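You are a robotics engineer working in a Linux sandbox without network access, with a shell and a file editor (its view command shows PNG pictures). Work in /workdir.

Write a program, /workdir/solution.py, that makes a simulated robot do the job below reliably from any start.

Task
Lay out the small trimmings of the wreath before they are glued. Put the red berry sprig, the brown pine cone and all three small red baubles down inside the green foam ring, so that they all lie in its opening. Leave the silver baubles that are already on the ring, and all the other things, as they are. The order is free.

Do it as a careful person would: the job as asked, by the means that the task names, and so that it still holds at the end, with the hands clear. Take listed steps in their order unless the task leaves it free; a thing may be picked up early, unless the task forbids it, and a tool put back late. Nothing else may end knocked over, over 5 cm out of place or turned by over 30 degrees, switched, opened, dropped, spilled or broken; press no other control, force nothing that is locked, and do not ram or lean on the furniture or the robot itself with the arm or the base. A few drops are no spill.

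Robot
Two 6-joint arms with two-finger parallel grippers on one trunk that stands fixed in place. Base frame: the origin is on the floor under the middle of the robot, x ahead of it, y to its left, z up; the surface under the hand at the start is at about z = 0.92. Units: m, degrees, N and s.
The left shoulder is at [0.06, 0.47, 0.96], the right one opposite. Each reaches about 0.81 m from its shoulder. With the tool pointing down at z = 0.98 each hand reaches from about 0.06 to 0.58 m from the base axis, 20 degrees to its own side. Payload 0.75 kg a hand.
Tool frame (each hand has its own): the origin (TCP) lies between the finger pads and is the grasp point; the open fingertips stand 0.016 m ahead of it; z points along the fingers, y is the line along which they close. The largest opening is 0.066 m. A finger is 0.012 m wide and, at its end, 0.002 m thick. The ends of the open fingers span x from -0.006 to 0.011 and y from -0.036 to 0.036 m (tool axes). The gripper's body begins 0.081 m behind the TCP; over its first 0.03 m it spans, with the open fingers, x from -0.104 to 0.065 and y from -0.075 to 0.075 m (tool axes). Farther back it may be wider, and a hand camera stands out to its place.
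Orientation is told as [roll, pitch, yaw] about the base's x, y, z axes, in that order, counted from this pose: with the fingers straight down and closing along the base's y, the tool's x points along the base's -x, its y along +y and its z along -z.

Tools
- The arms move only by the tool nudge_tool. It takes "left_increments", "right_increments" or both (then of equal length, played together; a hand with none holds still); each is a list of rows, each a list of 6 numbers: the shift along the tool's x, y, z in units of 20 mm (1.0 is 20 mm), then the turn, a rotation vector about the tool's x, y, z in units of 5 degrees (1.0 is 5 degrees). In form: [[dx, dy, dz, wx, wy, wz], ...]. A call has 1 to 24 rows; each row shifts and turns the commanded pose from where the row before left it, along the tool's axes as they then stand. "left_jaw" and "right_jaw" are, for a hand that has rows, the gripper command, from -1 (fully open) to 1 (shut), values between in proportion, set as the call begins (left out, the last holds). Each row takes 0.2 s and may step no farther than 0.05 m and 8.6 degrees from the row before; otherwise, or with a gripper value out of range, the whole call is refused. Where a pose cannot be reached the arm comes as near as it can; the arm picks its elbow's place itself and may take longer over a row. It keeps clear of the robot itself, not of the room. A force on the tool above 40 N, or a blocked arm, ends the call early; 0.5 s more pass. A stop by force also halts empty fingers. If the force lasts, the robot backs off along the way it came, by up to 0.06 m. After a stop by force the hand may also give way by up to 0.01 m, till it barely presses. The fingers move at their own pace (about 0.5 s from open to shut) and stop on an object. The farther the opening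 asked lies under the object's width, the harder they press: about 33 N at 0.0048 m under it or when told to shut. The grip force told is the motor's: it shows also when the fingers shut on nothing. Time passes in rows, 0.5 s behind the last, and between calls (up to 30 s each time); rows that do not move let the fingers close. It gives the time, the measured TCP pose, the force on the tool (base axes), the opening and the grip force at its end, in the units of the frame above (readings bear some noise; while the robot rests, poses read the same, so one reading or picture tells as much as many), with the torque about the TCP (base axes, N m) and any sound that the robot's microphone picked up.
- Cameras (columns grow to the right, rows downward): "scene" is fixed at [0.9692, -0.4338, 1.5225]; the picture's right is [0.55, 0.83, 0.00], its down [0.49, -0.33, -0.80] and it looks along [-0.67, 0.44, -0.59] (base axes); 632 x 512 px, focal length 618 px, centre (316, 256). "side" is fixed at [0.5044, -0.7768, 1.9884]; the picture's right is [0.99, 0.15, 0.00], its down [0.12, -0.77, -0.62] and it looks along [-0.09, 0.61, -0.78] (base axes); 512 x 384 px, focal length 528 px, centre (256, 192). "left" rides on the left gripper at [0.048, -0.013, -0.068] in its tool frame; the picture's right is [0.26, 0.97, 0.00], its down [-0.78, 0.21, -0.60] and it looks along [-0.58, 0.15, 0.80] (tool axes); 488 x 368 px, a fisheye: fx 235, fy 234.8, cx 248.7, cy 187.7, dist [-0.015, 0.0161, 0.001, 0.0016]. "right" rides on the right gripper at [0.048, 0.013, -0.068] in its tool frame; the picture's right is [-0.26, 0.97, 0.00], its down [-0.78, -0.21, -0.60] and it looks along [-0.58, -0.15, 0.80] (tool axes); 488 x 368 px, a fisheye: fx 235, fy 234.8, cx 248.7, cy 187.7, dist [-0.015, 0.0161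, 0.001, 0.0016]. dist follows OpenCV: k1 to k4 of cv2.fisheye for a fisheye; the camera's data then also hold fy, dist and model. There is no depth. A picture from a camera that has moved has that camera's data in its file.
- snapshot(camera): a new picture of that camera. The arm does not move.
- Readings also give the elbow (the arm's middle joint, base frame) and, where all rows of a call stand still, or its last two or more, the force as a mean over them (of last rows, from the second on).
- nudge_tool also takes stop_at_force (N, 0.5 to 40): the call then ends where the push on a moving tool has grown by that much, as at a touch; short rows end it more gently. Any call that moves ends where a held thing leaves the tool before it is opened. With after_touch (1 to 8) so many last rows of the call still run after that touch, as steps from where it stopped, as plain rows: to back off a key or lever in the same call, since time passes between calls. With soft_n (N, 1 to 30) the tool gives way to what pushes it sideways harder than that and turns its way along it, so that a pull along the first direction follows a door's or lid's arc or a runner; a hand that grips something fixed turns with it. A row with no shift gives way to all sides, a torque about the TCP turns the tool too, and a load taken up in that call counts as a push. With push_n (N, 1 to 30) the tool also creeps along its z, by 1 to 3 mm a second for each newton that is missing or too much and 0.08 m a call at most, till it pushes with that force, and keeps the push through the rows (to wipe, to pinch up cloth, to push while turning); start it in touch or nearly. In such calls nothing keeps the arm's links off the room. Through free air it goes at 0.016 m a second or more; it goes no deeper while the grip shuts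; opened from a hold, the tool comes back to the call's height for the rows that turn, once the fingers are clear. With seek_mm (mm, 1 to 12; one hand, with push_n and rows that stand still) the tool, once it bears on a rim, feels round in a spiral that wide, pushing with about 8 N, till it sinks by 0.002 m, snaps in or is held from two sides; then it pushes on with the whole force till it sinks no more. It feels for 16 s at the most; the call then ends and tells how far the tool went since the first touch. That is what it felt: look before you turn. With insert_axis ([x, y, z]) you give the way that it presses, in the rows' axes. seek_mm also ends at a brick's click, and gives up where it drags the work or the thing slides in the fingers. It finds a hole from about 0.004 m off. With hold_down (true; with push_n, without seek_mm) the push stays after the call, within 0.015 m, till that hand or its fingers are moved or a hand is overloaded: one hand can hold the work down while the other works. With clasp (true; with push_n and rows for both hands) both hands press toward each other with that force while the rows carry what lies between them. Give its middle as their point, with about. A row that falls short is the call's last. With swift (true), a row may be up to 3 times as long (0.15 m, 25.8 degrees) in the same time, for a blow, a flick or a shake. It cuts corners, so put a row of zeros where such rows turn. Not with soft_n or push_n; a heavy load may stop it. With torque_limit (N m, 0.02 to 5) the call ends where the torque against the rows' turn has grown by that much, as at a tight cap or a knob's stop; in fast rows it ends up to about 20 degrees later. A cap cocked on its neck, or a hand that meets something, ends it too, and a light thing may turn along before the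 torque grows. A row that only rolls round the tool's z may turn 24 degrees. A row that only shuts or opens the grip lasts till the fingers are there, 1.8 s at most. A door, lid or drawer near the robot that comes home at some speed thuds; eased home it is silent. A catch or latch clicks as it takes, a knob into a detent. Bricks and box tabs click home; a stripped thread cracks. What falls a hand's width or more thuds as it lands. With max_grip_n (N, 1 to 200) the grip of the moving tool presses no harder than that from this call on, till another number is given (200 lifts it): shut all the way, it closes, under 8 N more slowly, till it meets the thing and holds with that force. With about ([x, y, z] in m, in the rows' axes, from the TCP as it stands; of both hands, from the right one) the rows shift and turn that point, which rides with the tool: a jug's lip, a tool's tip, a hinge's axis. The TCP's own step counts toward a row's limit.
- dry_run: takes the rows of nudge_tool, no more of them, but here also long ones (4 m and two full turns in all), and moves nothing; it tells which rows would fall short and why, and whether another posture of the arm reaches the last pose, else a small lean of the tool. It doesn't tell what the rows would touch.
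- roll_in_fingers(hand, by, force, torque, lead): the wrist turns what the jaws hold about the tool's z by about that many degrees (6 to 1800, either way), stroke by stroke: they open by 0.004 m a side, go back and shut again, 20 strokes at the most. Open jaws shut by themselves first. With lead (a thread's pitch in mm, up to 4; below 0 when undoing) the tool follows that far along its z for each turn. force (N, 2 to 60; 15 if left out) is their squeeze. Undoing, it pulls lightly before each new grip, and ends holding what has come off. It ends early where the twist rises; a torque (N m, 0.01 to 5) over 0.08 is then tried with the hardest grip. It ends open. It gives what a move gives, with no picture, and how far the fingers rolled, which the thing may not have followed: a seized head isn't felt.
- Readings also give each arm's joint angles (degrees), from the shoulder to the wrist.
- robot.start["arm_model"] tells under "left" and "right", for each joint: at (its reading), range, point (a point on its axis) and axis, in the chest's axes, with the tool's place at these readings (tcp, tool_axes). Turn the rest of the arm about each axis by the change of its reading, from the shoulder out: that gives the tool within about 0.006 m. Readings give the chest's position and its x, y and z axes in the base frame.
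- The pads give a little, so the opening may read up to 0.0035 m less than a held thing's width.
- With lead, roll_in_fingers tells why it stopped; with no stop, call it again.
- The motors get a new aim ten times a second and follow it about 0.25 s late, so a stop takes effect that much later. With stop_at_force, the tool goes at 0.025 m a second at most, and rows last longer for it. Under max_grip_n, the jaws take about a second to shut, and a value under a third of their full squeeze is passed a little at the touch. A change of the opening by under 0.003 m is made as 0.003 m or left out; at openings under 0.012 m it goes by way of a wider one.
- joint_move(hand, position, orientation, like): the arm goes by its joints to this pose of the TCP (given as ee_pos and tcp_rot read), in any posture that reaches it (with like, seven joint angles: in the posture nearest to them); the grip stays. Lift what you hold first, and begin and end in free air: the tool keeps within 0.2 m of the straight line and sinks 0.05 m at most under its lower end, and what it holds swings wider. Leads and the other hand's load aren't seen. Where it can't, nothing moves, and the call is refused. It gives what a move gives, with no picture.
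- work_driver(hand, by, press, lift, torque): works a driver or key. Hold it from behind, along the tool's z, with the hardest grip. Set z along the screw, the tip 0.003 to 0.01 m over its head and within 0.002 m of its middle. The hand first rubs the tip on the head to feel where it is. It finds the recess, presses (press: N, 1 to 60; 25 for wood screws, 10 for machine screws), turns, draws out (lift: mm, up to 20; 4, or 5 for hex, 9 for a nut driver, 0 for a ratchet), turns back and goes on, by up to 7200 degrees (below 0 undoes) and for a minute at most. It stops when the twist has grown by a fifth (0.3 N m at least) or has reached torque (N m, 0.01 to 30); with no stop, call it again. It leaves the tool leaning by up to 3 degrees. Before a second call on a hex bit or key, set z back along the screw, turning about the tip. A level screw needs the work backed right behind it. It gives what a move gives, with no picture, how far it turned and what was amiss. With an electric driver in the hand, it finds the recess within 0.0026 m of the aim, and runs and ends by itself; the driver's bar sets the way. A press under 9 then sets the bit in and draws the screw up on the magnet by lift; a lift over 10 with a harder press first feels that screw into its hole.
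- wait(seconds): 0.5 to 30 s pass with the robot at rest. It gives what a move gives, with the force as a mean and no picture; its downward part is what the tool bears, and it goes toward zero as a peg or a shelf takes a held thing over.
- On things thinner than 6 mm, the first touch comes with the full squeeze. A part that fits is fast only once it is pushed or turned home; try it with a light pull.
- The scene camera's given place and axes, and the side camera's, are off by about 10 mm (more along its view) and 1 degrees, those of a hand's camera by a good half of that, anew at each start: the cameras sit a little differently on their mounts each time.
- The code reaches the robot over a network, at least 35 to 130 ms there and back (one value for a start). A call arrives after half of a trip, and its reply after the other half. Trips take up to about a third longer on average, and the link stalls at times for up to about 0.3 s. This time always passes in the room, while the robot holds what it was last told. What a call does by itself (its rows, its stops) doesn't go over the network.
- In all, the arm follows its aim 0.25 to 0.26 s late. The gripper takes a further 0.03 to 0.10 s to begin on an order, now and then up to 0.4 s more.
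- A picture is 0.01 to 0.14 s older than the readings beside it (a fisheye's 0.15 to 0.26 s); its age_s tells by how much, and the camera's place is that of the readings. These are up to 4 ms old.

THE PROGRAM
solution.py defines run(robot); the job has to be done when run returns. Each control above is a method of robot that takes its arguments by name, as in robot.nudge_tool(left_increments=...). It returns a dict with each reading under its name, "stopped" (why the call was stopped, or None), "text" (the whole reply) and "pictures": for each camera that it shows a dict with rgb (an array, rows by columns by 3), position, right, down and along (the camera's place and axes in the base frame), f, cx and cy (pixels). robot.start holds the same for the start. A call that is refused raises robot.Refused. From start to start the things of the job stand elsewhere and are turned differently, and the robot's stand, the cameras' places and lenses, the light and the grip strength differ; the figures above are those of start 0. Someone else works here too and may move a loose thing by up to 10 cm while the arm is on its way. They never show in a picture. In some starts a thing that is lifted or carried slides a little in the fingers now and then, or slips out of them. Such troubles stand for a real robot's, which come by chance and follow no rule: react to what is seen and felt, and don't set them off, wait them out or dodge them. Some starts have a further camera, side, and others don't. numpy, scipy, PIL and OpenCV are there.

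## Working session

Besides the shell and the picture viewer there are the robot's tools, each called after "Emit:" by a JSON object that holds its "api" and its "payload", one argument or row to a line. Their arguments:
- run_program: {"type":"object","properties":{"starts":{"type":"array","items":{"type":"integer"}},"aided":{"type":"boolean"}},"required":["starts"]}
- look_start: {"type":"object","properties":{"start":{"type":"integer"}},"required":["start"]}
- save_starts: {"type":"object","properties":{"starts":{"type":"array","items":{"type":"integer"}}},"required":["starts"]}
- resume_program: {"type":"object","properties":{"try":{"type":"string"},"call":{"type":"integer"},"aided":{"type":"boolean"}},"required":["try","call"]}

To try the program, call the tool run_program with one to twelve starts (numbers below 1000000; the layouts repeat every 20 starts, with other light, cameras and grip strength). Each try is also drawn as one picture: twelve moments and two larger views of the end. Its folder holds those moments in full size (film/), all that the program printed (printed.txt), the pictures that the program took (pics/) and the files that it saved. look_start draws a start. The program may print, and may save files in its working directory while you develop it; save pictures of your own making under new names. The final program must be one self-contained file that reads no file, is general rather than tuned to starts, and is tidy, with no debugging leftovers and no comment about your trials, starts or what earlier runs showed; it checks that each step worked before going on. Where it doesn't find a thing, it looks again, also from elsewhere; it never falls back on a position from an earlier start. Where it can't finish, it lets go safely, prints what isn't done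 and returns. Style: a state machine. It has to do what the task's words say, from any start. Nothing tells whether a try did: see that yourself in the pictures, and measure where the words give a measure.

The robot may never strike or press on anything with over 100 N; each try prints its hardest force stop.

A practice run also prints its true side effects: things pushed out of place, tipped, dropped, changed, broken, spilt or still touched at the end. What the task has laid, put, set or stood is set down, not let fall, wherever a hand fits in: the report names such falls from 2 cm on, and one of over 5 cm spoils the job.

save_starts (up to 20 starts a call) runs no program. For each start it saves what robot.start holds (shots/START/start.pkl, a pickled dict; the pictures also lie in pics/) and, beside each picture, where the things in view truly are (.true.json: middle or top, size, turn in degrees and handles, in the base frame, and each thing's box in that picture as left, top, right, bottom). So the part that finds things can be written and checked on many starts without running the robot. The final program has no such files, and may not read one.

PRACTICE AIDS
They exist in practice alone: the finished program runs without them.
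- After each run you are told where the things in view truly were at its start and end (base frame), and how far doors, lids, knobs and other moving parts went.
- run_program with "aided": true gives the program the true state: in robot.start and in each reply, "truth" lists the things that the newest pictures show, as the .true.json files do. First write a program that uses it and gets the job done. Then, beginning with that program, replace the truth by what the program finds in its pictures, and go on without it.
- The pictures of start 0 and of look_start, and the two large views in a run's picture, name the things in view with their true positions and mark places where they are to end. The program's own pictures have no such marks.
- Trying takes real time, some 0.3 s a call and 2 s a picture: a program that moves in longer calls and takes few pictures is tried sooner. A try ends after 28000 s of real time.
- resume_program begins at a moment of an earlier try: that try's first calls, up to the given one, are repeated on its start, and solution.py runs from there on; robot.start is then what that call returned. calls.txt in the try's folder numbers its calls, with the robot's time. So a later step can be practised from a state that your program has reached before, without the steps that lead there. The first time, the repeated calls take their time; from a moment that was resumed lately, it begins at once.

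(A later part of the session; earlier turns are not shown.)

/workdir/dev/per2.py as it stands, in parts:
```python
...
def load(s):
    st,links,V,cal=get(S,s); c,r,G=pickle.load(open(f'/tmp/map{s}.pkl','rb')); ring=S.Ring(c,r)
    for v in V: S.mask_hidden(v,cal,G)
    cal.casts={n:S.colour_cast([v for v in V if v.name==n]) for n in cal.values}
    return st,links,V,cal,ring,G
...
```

Emit:
{"api": "run_program", "payload": {
  "starts": [21,22,24,29,26,34]
}}

```text
start 21: the program ran to its end; ended at 402 s after 158 calls; force stops 0; side effects: none; picture: runs/013_start21/film.png
truly, at the start (base frame, m): berry pick middle [0.396, 0.236, 0.932], turned -172.0 degrees; foam wreath ring middle [0.447, -0.042, 0.936], turned 90.0 degrees; wired pine cone middle [0.333, -0.361, 0.942], turned 62.0 degrees; small matt bauble middle [0.32, -0.26, 0.941], turned 90.0 degrees; small matt bauble middle [0.35, 0.16, 0.941], turned 90.0 degrees; small matt bauble middle [0.456, -0.391, 0.941], turned 70.0 degrees; large matt bauble middle [0.358, -0.121, 0.982], turned -6.0 degrees; large matt bauble middle [0.391, -0.501, 0.978], turned 90.0 degrees; hooked medium shiny bauble middle [0.594, -0.166, 0.958], turned -168.0 degrees; medium matt bauble middle [0.5, -0.502, 0.97], turned 74.0 degrees; hot glue stick middle [0.529, 0.224, 0.923], turned -92.0 degrees; large matt bauble middle [0.546, 0.077, 0.995], turned 51.0 degrees
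truly, at the end (base frame, m): berry pick middle [0.368, 0.002, 0.932], turned 60.0 degrees; foam wreath ring middle [0.447, -0.042, 0.936], turned 90.0 degrees; wired pine cone middle [0.519, -0.092, 0.943], turned 49.0 degrees; small matt bauble middle [0.498, -0.025, 0.941], turned 135.0 degrees; small matt bauble middle [0.423, -0.034, 0.941], turned 45.0 degrees; small matt bauble middle [0.437, 0.045, 0.941], turned 175.0 degrees; large matt bauble middle [0.391, -0.501, 0.978], turned 90.0 degrees; large shiny bauble middle [0.391, -0.61, 0.978], turned -155.0 degrees; medium matt bauble middle [0.5, -0.502, 0.97], turned 74.0 degrees; large matt bauble middle [0.358, -0.121, 0.982], turned -6.0 degrees; divided bauble box middle [0.445, -0.61, 0.945], turned 90.0 degrees; medium shiny gold bauble middle [0.5, -0.61, 0.97], turned -172.0 degrees; large glitter bauble middle [0.391, -0.718, 0.978], turned -41.0 degrees; hot glue stick middle [0.529, 0.224, 0.923], turned -92.0 degrees
truly, parts that move: bauble hook turns from -118 (shut) to 118 (open) degrees: 118 at the start, 118 to 118 on the way, 118 at the end; bauble hook turns from -118 (shut) to 118 (open) degrees: 118 at the start, 118 to 118 on the way, 118 at the end; bauble hook turns from -118 (shut) to 118 (open) degrees: 118 at the start, 118 to 118 on the way, 118 at the end
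Done: all five trimmings lie inside the ring.

start 22: the program ran to its end; ended at 519 s after 207 calls; force stops 0; side effects: none; picture: runs/013_start22/film.png
truly, at the start (base frame, m): berry pick middle [0.426, 0.216, 0.932], turned 5.0 degrees; foam wreath ring middle [0.497, -0.042, 0.936], turned 90.0 degrees; wired pine cone middle [0.452, -0.321, 0.942], turned 121.0 degrees; small matt bauble middle [0.37, -0.26, 0.941], turned 90.0 degrees; small matt bauble middle [0.4, 0.16, 0.941], turned 90.0 degrees; small matt bauble middle [0.625, -0.283, 0.941], turned -156.0 degrees; large matt bauble middle [0.408, -0.121, 0.982], turned -6.0 degrees; large matt bauble middle [0.596, 0.077, 0.995], turned 51.0 degrees; bauble hook middle [0.453, -0.501, 1.025], turned to 118.0 degrees (shut -118.0, open 118.0); large matt bauble middle [0.441, -0.501, 0.978], turned 90.0 degrees; hooked medium shiny bauble middle [0.644, -0.166, 0.958], turned -168.0 degrees; hot glue stick middle [0.592, 0.182, 0.923], turned -85.0 degrees; hot glue stick middle [0.579, 0.224, 0.923], turned -92.0 degrees; hot glue stick middle [0.616, 0.168, 0.923], turned -84.0 degrees; medium matt bauble middle [0.55, -0.502, 0.97], turned 74.0 degrees
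truly, at the end (base frame, m): berry pick middle [0.436, -0.04, 0.932], turned -57.0 degrees; foam wreath ring middle [0.497, -0.042, 0.936], turned 90.0 degrees; wired pine cone middle [0.554, -0.033, 0.94], turned 74.0 degrees; small matt bauble middle [0.517, -0.132, 0.941], turned 165.0 degrees; small matt bauble middle [0.444, 0.047, 0.941], turned 120.0 degrees; small matt bauble middle [0.519, 0.033, 0.936], turned 80.0 degrees; bauble hook middle [0.453, -0.501, 1.025], turned to 118.0 degrees (shut -118.0, open 118.0); large matt bauble middle [0.441, -0.501, 0.978], turned 90.0 degrees; large shiny bauble middle [0.441, -0.61, 0.978], turned -155.0 degrees; large matt bauble middle [0.408, -0.121, 0.982], turned -6.0 degrees; medium matt bauble middle [0.55, -0.502, 0.97], turned 74.0 degrees; divided bauble box middle [0.495, -0.61, 0.945], turned 90.0 degrees; large glitter bauble middle [0.441, -0.718, 0.978], turned -41.0 degrees
truly, parts that move: bauble hook turns from -118 (shut) to 118 (open) degrees: 118 at the start, 118 to 118 on the way, 118 at the end; bauble hook turns from -118 (shut) to 118 (open) degrees: 118 at the start, 118 to 118 on the way, 118 at the end; bauble hook turns from -118 (shut) to 118 (open) degrees: 118 at the start, 118 to 118 on the way, 118 at the end; bauble hook turns from -118 (shut) to 118 (open) degrees: 118 at the start, 118 to 118 on the way, 118 at the end
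Done: all five trimmings lie inside the ring.
A red bauble left the fingers on the way.

start 24: the program ran to its end; ended at 421 s after 165 calls; force stops 0; side effects: none; picture: runs/013_start24/film.png
truly, at the start (base frame, m): berry pick middle [0.459, 0.271, 0.932], turned 180.0 degrees; foam wreath ring middle [0.447, -0.042, 0.936], turned 90.0 degrees; wired pine cone middle [0.473, -0.286, 0.942], turned 97.0 degrees; small matt bauble middle [0.32, -0.26, 0.941], turned 90.0 degrees; small matt bauble middle [0.352, 0.216, 0.941], turned -135.0 degrees; small matt bauble middle [0.5, -0.382, 0.941], turned 102.0 degrees; large matt bauble middle [0.358, -0.121, 0.982], turned -6.0 degrees; large matt bauble middle [0.546, 0.077, 0.995], turned 51.0 degrees; hot glue stick middle [0.542, 0.182, 0.923], turned -85.0 degrees; hot glue stick middle [0.529, 0.224, 0.923], turned -92.0 degrees; hooked medium shiny bauble middle [0.594, -0.166, 0.958], turned -168.0 degrees; hot glue stick middle [0.566, 0.168, 0.923], turned -84.0 degrees; large matt bauble middle [0.391, -0.501, 0.978], turned 90.0 degrees; medium matt bauble middle [0.5, -0.502, 0.97], turned 74.0 degrees
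truly, at the end (base frame, m): berry pick middle [0.411, -0.021, 0.932], turned 102.0 degrees; foam wreath ring middle [0.447, -0.042, 0.936], turned 90.0 degrees; wired pine cone middle [0.523, -0.037, 0.941], turned 24.0 degrees; small matt bauble middle [0.437, 0.034, 0.941], turned 74.0 degrees; small matt bauble middle [0.354, 0.0, 0.941], turned -120.0 degrees; small matt bauble middle [0.494, -0.121, 0.941], turned -78.0 degrees; large matt bauble middle [0.391, -0.501, 0.978], turned 90.0 degrees; large shiny bauble middle [0.391, -0.61, 0.978], turned -155.0 degrees; medium matt bauble middle [0.5, -0.502, 0.97], turned 74.0 degrees; large matt bauble middle [0.358, -0.121, 0.982], turned -6.0 degrees; divided bauble box middle [0.445, -0.61, 0.945], turned 90.0 degrees; medium shiny gold bauble middle [0.5, -0.61, 0.97], turned -172.0 degrees; large glitter bauble middle [0.391, -0.718, 0.978], turned -41.0 degrees; hot glue stick middle [0.529, 0.224, 0.923], turned -92.0 degrees
truly, parts that move: bauble hook turns from -118 (shut) to 118 (open) degrees: 118 at the start, 118 to 118 on the way, 118 at the end; bauble hook turns from -118 (shut) to 118 (open) degrees: 118 at the start, 118 to 118 on the way, 118 at the end; bauble hook turns from -118 (shut) to 118 (open) degrees: 118 at the start, 118 to 118 on the way, 118 at the end; bauble hook turns from -118 (shut) to 118 (open) degrees: 118 at the start, 118 to 118 on the way, 118 at the end
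Done: all five trimmings lie inside the ring.

start 29: the program ran to its end; ended at 382 s after 158 calls; force stops 0; side effects: none; picture: runs/013_start29/film.png
truly, at the start (base frame, m): berry pick middle [0.421, 0.223, 0.932], turned 95.0 degrees; foam wreath ring middle [0.447, -0.042, 0.936], turned 90.0 degrees; wired pine cone middle [0.37, -0.334, 0.942], turned -152.0 degrees; small matt bauble middle [0.32, -0.26, 0.941], turned 90.0 degrees; small matt bauble middle [0.349, 0.21, 0.941], turned -105.0 degrees; small matt bauble middle [0.519, -0.39, 0.941], turned 118.0 degrees; large matt bauble middle [0.358, -0.121, 0.982], turned -6.0 degrees; hot glue stick middle [0.529, 0.224, 0.923], turned -92.0 degrees; large matt bauble middle [0.391, -0.501, 0.978], turned 90.0 degrees; hooked medium shiny bauble middle [0.594, -0.166, 0.958], turned -168.0 degrees; hot glue stick middle [0.542, 0.182, 0.923], turned -85.0 degrees; medium matt bauble middle [0.5, -0.502, 0.97], turned 74.0 degrees; hot glue stick middle [0.566, 0.168, 0.923], turned -84.0 degrees; large matt bauble middle [0.546, 0.077, 0.995], turned 51.0 degrees; large shiny bauble middle [0.391, -0.61, 0.978], turned -155.0 degrees
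truly, at the end (base frame, m): berry pick middle [0.368, -0.006, 0.932], turned 61.0 degrees; foam wreath ring middle [0.447, -0.042, 0.936], turned 90.0 degrees; wired pine cone middle [0.512, -0.078, 0.942], turned -134.0 degrees; small matt bauble middle [0.446, -0.152, 0.935], turned 73.0 degrees; small matt bauble middle [0.437, 0.026, 0.941], turned -90.0 degrees; small matt bauble middle [0.494, 0.002, 0.941], turned -137.0 degrees; large matt bauble middle [0.391, -0.501, 0.978], turned 90.0 degrees; large shiny bauble middle [0.391, -0.61, 0.978], turned -155.0 degrees; medium matt bauble middle [0.5, -0.502, 0.97], turned 74.0 degrees; large matt bauble middle [0.358, -0.121, 0.982], turned -6.0 degrees; divided bauble box middle [0.445, -0.61, 0.945], turned 90.0 degrees; medium shiny gold bauble middle [0.5, -0.61, 0.97], turned -172.0 degrees; large glitter bauble middle [0.391, -0.718, 0.978], turned -41.0 degrees; hot glue stick middle [0.529, 0.224, 0.923], turned -92.0 degrees
truly, parts that move: bauble hook turns from -118 (shut) to 118 (open) degrees: 118 at the start, 118 to 118 on the way, 118 at the end; bauble hook turns from -118 (shut) to 118 (open) degrees: 118 at the start, 118 to 118 on the way, 118 at the end; bauble hook turns from -118 (shut) to 118 (open) degrees: 118 at the start, 82.1 to 118 on the way, 118 at the end
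Done: all five trimmings lie inside the ring.

start 26: the program ran to its end; ended at 432 s after 174 calls; force stops 0; side effects: none; picture: runs/013_start26/film.png
truly, at the start (base frame, m): berry pick middle [0.402, 0.315, 0.932], turned 91.0 degrees; foam wreath ring middle [0.447, 0.058, 0.936], turned 90.0 degrees; wired pine cone middle [0.392, -0.282, 0.942], turned 98.0 degrees; small matt bauble middle [0.32, -0.16, 0.941], turned 90.0 degrees; small matt bauble middle [0.35, 0.26, 0.941], turned 90.0 degrees; small matt bauble middle [0.464, -0.24, 0.941], turned 142.0 degrees; large matt bauble middle [0.358, -0.021, 0.982], turned -6.0 degrees; large matt bauble middle [0.546, 0.177, 0.995], turned 51.0 degrees; large matt bauble middle [0.391, -0.401, 0.978], turned 90.0 degrees; hooked medium shiny bauble middle [0.594, -0.066, 0.958], turned -168.0 degrees; medium matt bauble middle [0.5, -0.402, 0.97], turned 74.0 degrees; hot glue stick middle [0.542, 0.282, 0.923], turned -85.0 degrees; hot glue stick middle [0.566, 0.268, 0.923], turned -84.0 degrees; hot glue stick middle [0.529, 0.324, 0.923], turned -92.0 degrees
truly, at the end (base frame, m): berry pick middle [0.386, 0.12, 0.932], turned 50.0 degrees; foam wreath ring middle [0.447, 0.058, 0.936], turned 90.0 degrees; wired pine cone middle [0.509, -0.013, 0.942], turned -135.0 degrees; small matt bauble middle [0.463, 0.143, 0.941], turned 136.0 degrees; small matt bauble middle [0.444, 0.071, 0.941], turned 0.0 degrees; small matt bauble middle [0.526, 0.063, 0.941], turned -83.0 degrees; large matt bauble middle [0.391, -0.401, 0.978], turned 90.0 degrees; large shiny bauble middle [0.391, -0.51, 0.978], turned -155.0 degrees; large glitter bauble middle [0.391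, -0.618, 0.978], turned -41.0 degrees; divided bauble box middle [0.445, -0.51, 0.945], turned 90.0 degrees; medium matt bauble middle [0.5, -0.402, 0.97], turned 74.0 degrees; medium shiny gold bauble middle [0.5, -0.51, 0.97], turned -172.0 degrees; medium glitter bauble middle [0.5, -0.619, 0.97], turned -57.0 degrees; hot glue stick middle [0.529, 0.324, 0.923], turned -92.0 degrees; hot glue stick middle [0.542, 0.282, 0.923], turned -85.0 degrees; large matt bauble middle [0.358, -0.021, 0.982], turned -6.0 degrees
truly, parts that move: bauble hook turns from -118 (shut) to 118 (open) degrees: 118 at the start, 118 to 118 on the way, 118 at the end; bauble hook turns from -118 (shut) to 118 (open) degrees: 118 at the start, 118 to 118 on the way, 118 at the end; bauble hook turns from -118 (shut) to 118 (open) degrees: 118 at the start, 82.1 to 118 on the way, 118 at the end
Done: all five trimmings lie inside the ring.

start 34: the program ran to its end; ended at 432 s after 177 calls; force stops 0; side effects: none; picture: runs/013_start34/film.png
truly, at the start (base frame, m): berry pick middle [0.491, 0.226, 0.932], turned 90.0 degrees; foam wreath ring middle [0.547, -0.042, 0.936], turned 90.0 degrees; wired pine cone middle [0.632, -0.296, 0.942], turned -155.0 degrees; small matt bauble middle [0.42, -0.26, 0.941], turned 90.0 degrees; small matt bauble middle [0.45, 0.16, 0.941], turned 90.0 degrees; small matt bauble middle [0.582, -0.387, 0.941], turned -103.0 degrees; large matt bauble middle [0.458, -0.121, 0.982], turned -6.0 degrees; large matt bauble middle [0.646, 0.077, 0.995], turned 51.0 degrees; large matt bauble middle [0.491, -0.501, 0.978], turned 90.0 degrees; hooked medium shiny bauble middle [0.694, -0.166, 0.958], turned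 -168.0 degrees; hot glue stick middle [0.642, 0.182, 0.923], turned -85.0 degrees; hot glue stick middle [0.629, 0.224, 0.923], turned -92.0 degrees
truly, at the end (base frame, m): berry pick middle [0.557, 0.042, 0.932], turned 153.0 degrees; foam wreath ring middle [0.547, -0.042, 0.936], turned 90.0 degrees; wired pine cone middle [0.478, 0.019, 0.942], turned -139.0 degrees; small matt bauble middle [0.62, -0.092, 0.941], turned 105.0 degrees; small matt bauble middle [0.535, -0.031, 0.941], turned 15.0 degrees; small matt bauble middle [0.642, -0.045, 0.941], turned -27.0 degrees; large matt bauble middle [0.491, -0.501, 0.978], turned 90.0 degrees; large shiny bauble middle [0.491, -0.61, 0.978], turned -155.0 degrees; large matt bauble middle [0.458, -0.121, 0.982], turned -6.0 degrees; medium matt bauble middle [0.6, -0.502, 0.97], turned 74.0 degrees
truly, parts that move: bauble hook turns from -118 (shut) to 118 (open) degrees: 118 at the start, 118 to 118 on the way, 118 at the end; bauble hook turns from -118 (shut) to 118 (open) degrees: 118 at the start, 118 to 118 on the way, 118 at the end; bauble hook turns from -118 (shut) to 118 (open) degrees: 118 at the start, 82.1 to 118 on the way, 118 at the end
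Done: all five trimmings lie inside the ring.
```

```bash
cd /workdir; python3 dev/sm.py 013_start{21,22,24,29,26,34}; python3 - <<'E'
import numpy as np
# distance from ring centre at the end
for n,c,pts in (('21',(.447,-.042),[(.519,-.092),(.498,-.025),(.423,-.034),(.437,.045)]),('29',(.447,-.042),[(.446,-.152)])):
    print(n,[round(np.hypot(p[0]-c[0],p[1]-c[1]),3) for p in pts])
E
```

```text
start21 SUR@0 rrrpb | Rr 32,-26>50,-2 t26/0 c0.08 w33 h53 | Rr 46,-39>44,5 t26/0 c0.10 w32 h61 | Rp 33,-37>51,-10 t11/15 c0.10 w39 h53 | Lr 35,16>43,-4 t26/-15 c0.13 w33 h69 | Lb 40,24>37,-0 t19/0 c0.12 w25 h69 SUR@326 rrrpb
start22 SUR@0 fold rrrpb | Rr 63,-28>53,2 t44/0 c0.28 w33 h77 STOP(slip) HIT@111 REC@111 SUR@118 rrrpb | Rr 68,-37>52,4 t38/-15 c0.42 w33(0.2,-1.2,-4.2) h85 | Rp 46,-33>57,-5 t32/0 c0.21 w38 h61 fold placedT(-17,3,9)n5 | Rr 38,-26>52,-13 t26/0 c0.31 w32 h53 | Lr 40,16>45,5 t11/-15 c0.19 w33 h53 open(-0.8,-1.0,-4.4) | Lb 42,21>44,-4 t26/0 c0.38 w25 h101 SUR@444 rrrpb
start24 SUR@0 fold rrrpb | Lb 46,27>41,-2 t19/0 c0.51 w24 h69 | Rr 32,-26>44,4 t26/0 c0.08 w33 h69 | Lr 35,22>35,-0 t11/15 c0.10 w33 h53 | Rr 50,-38>50,-12 t11/15 c0.13 w32(0.5,-0.8,-3.7) h61 | Rp 48,-30>51,-2 t26/0 c0.11 w37 h69 placedT(1,-16,-4)n5 SUR@346 rrrpb
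start29 SUR@0 rrrpb | Rr 52,-39>50,-0 t32/0 c0.11 w33 h53 | Rr 32,-26>49,-13 t11/-15 c0.10 w33 h53 placedT(-35,-21,0)n5 | Rp 38,-33>52,-7 t19/0 c0.04 w37 h61 | Lr 35,21>44,2 t19/0 c0.05 w32 h53 | Lb 42,22>37,-1 t19/0 c0.10 w25 h61 SUR@311 rrrpb
start26 SUR@0 rrrpb | Lr 32,-16>47,13 t44/15 c0.67 w33(3.0,2.1,-6.0) fold h140 | Rr 46,-25>53,6 t44/0 c0.35 w31 h53 fold placedT(-3,-8,0)n5 | Rp 39,-30>52,-1 t26/15 c0.46 w39 h61 fold | Lr 36,25>45,6 t11/15 c0.13 w33 h52 fold | Lb 41,30>39,11 t11/0 c0.07 w25(-2.0,-1.2,-4.0) h61 SUR@358 rrrpb
start34 SUR@0 fold rrrpb | Rr 58,-39>64,-5 t44/15 c0.65 w33 h60 open(0.2,0.9,-5.5) fold | Rr 42,-26>62,-10 t32/0 c0.38 w32 h53 fold | Lr 45,16>53,-4 t44/0 c0.41 w31 h53 | Lb 49,22>56,4 t32/0 c0.59 w24 h101 | Rp 64,-30>49,2 t26/0 c0.46 w38 h101 fold SUR@357 rrrpb
21 [np.float64(0.088), np.float64(0.054), np.float64(0.025), np.float64(0.088)]
29 [np.float64(0.11)]
```

View /workdir/runs/013_start22/film.png

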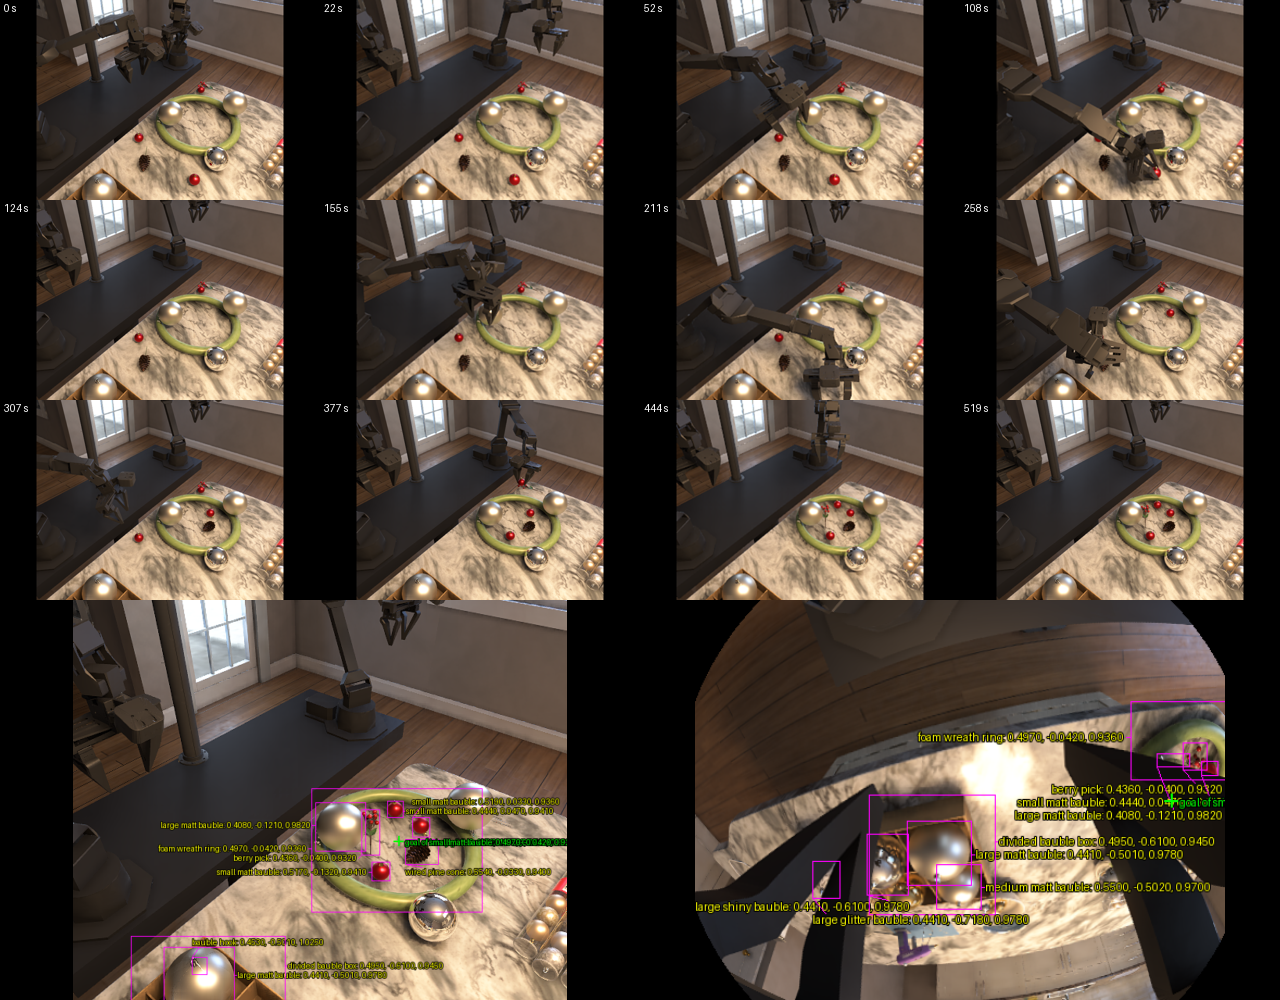

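```bash
cd /workdir && sed -n 1,32p runs/013_start22/debug.txt | cut -c1-170; cat > /tmp/a.py <<'E'
import pickle,numpy as np
log=pickle.load(open('runs/013_start22/log.pkl','rb'))
for i,(n,k,r,_) in enumerate(log):
    if i and r.get('stopped'):
        print(i,n,len(k['right_increments']),log[i-2][2].get('right_ee_pos'),log[i-2][2].get('time_s')); print(r['text'][:100]); print(r['right_ee_pos'],r['right_grip_width'],r.get('heard'),r['time_s'])
E
python3 /tmp/a.py; grep -n -B16 -A1 "placed True \[-35" runs/013_start29/debug.txt | cut -c1-150; sed -n 3,26p runs/013_start26/debug.txt | cut -c1-150; ls runs/013_start22/film
```

```text
0 SURVEY
      fold   err  13.4 -24.2   9.8 lag  -2   4   7 lead  0.7 F 24 z  15 s 10 w 66.0 0N 
      fold   err  -0.1   3.8   5.2 lag  -0  -3  -5 lead -0.8 F  9 z   8 s 29 w 66.0 0N 
    [('r', 0.627, -0.281, 0), ('r', 0.402, 0.159, 0), ('r', 0.375, -0.259, 0), ('p', 0.463, -0.329, -56), ('b', 0.422, 0.215, 5)] [ 0.499 -0.041] 6
56 CHOOSE
    right red bauble [ 0.627 -0.281] -> [0.534 0.024] grip [44.  0.] cost 0.28
56 APPROACH
      seen [0.1 0. ] 0
      try    err  -2.0  -2.4  -4.5 lag   3   3   1 lead -0.4 F 17 z  -1 s 99 w 66.0 0N 
      seen [-0.2 -0.2] 0
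95 GRASP
      try    err  -1.5  -1.0  -3.0 lag   3   3   3 lead -0.3 F 17 z  -0 s 99 w 54.1 0N 
      try    err   0.4   1.5   0.8 lag   3   1   4 lead -0.0 F 15 z  -1 s 99 w 54.1 0N 
      try    err  -1.8  -0.1   1.1 lag   4   1   1 lead -0.5 F 17 z   0 s 99 w 54.1 0N 
      try    err   0.7   1.0  -0.4 lag   4   0   2 lead -0.3 F 17 z  -0 s 99 w 54.1 0N 
      shut   err   2.5   1.8   0.2 lag   2  -1   1 lead -0.1 F 10 z   0 s 99 w 33.0 10N 
107 LIFT
      lift   err  -1.2  -1.7  -2.0 lag   2   1  25 lead  1.9 F  9 z  -9 s 99 w 33.0 10N 
108 CARRY
      path z [47. 68. 76. 76. 76. 77. 77. 77. 77. 69. 48.] len 0.31
   STOP 111.3 stopped in row 7 (right hand): the held thing left the tool; the commanded pose is now the measured one
111 HITCH
      hitch  err  81.3 -259.8  75.1 lag   0   0   0 lead  0.0 F  2 z   1 s 96 w 12.2 0N stopped in row 7 (right hand): the held thing left the tool;
111 RECOVER
118 SURVEY
    [('r', 0.403, 0.159, 0), ('r', 0.68, -0.372, 0), ('r', 0.375, -0.258, 0), ('p', 0.462, -0.329, -56), ('b', 0.422, 0.215, 5)] [ 0.499 -0.041] 6
166 CHOOSE
    right red bauble [ 0.68  -0.372] -> [0.522 0.036] grip [ 38. -15.] cost 0.42
166 APPROACH
      seen [ 0.6 -0.1] 0
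      try    err   0.5   0.3  -0.9 lag   1  -2  -4 lead -0.3 F 31 z  -6 s 21 w 65.5 0N 
      seen [ 0.6 -0.1] 0
39 nudge_tool:CARRY 17 [0.626, -0.2831, 0.9717] 108.4
time_s: 111.3
left_ee_pos: [0.2109, 0.4059, 1.1756]
left_tcp_rot: [-1.8, -2.3, 0.1]
left_ft_force: [
[0.6135, -0.2399, 1.0131] 0.0122 None 111.3
34-137 GRASP
35-      try    err   1.3   1.0   1.6 lag  -1  -1  -4 lead -0.3 F  8 z   8 s 99 w 53.8 0N 
36-      try    err  -0.1   0.7   0.0 lag  -1  -2  -4 lead -0.3 F  6 z   6 s 99 w 53.8 0N 
37-      try    err  -0.3   0.7   0.4 lag  -1  -3  -4 lead -0.4 F  8 z   7 s 99 w 53.8 0N 
38-      shut   err  -0.9   0.3  -1.6 lag  -0  -2  -2 lead -0.2 F  4 z   3 s 99 w 33.1 10N 
39-148 LIFT
40-      lift   err  -1.9  -1.9   2.4 lag   1  -1   8 lead  1.2 F  8 z  -8 s 99 w 33.1 10N 
41-150 CARRY
42-      path z [36. 36. 36. 36. 45. 53. 53. 53. 53. 45. 37.] len 0.22
43-      carry  err   1.7  -0.3  -1.3 lag  -1   0  -0 lead  0.6 F 27 z  -7 s 23 w 33.1 10N 
44-156 SET_DOWN
45-      try    err   0.9   0.5  -3.0 lag  -2  -0  -3 lead  0.2 F 10 z   7 s 25 w 33.1 10N 
46-      try    err   0.2   0.1  -3.1 lag  -3  -0   8 lead  1.5 F 11 z   3 s 25 w 33.1 10N 
47-      try    err  -0.2   0.1  -0.6 lag  -2  -0  14 lead  2.2 F 30 z   5 s 29 w 33.1 10N 
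48-161 RELEASE
49-      open   err  -0.7  -0.0  -0.9 lag  -2  -0  14 lead  2.2 F 26 z   3 s 29 w 47.2 0N 
50:      placed True [-35. -21.] 0 5
51-174 CHOOSE
49 CHOOSE
    left red bauble [ 0.321 -0.164] -> [0.474 0.132] grip [44. 15.] cost 0.67
49 APPROACH
      seen [-0.3 -0.1] 0
      try    err  -0.9   0.8   1.9 lag   0  -1  -5 lead -0.5 F 24 z  -2 s 26 w 66.0 0N 
      seen [-0.2 -0.1] 0
96 GRASP
      try    err  -0.6  -0.2   0.9 lag   1   0  -5 lead  0.3 F 28 z  -3 s 20 w 54.0 0N 
      try    err   0.4  -1.5  -5.3 lag   0   2  -3 lead  0.8 F 31 z  -2 s 14 w 54.0 0N 
      try    err  -3.3  -1.1  -3.8 lag   4   3 -10 lead  0.5 F 29 z   2 s 11 w 54.0 0N 
      try    err   0.7  -0.5  -4.1 lag   3   3  10 lead  2.2 F 15 z   3 s 11 w 54.0 0N 
      try    err   2.7   0.7  -4.3 lag   0   2  14 lead  2.4 F 35 z   4 s 12 w 53.7 0N 
      shut   err   3.0   2.1  -6.0 lag  -0   1  16 lead  1.9 F 33 z   4 s 13 w 33.5 10N 
109 LIFT
      lift   err   0.8   0.1  -9.3 lag  -1   1  27 lead  2.4 F  9 z  -7 s 13 w 33.5 10N 
111 CARRY
      fold   err   1.4  -2.5   0.8 lag  -2   3  21 lead  1.8 F 26 z   3 s 11 w 33.5 10N 
      fold   err  -0.7   0.5   5.6 lag  -1   2  -5 lead  0.4 F 18 z  -2 s 24 w 33.5 10N 
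      path z [ 95. 120. 132. 140. 140. 133. 125. 101.  85.  65.  40.] len 0.30
      carry  err  -1.6  -1.4   8.1 lag   2   3   0 lead  0.2 F  7 z   3 s 99 w 33.5 10N 
125 SET_DOWN
      try    err   0.4   1.0   4.2 lag   1   2  -7 lead -0.7 F  7 z   7 s 99 w 33.5 10N 
      try    err   1.1  -0.3   0.2 lag   0   2  -7 lead -0.5 F  4 z   3 s 99 w 33.5 10N 
      try    err   0.5   0.7   0.4 lag  -0   2  -7 lead -0.5 F  6 z   6 s 99 w 33.5 10N 
00_0s.png
01_22s.png
02_52s.png
03_108s.png
04_124s.png
05_155s.png
06_211s.png
07_258s.png
08_307s.png
09_377s.png
10_444s.png
11_519s.png
```

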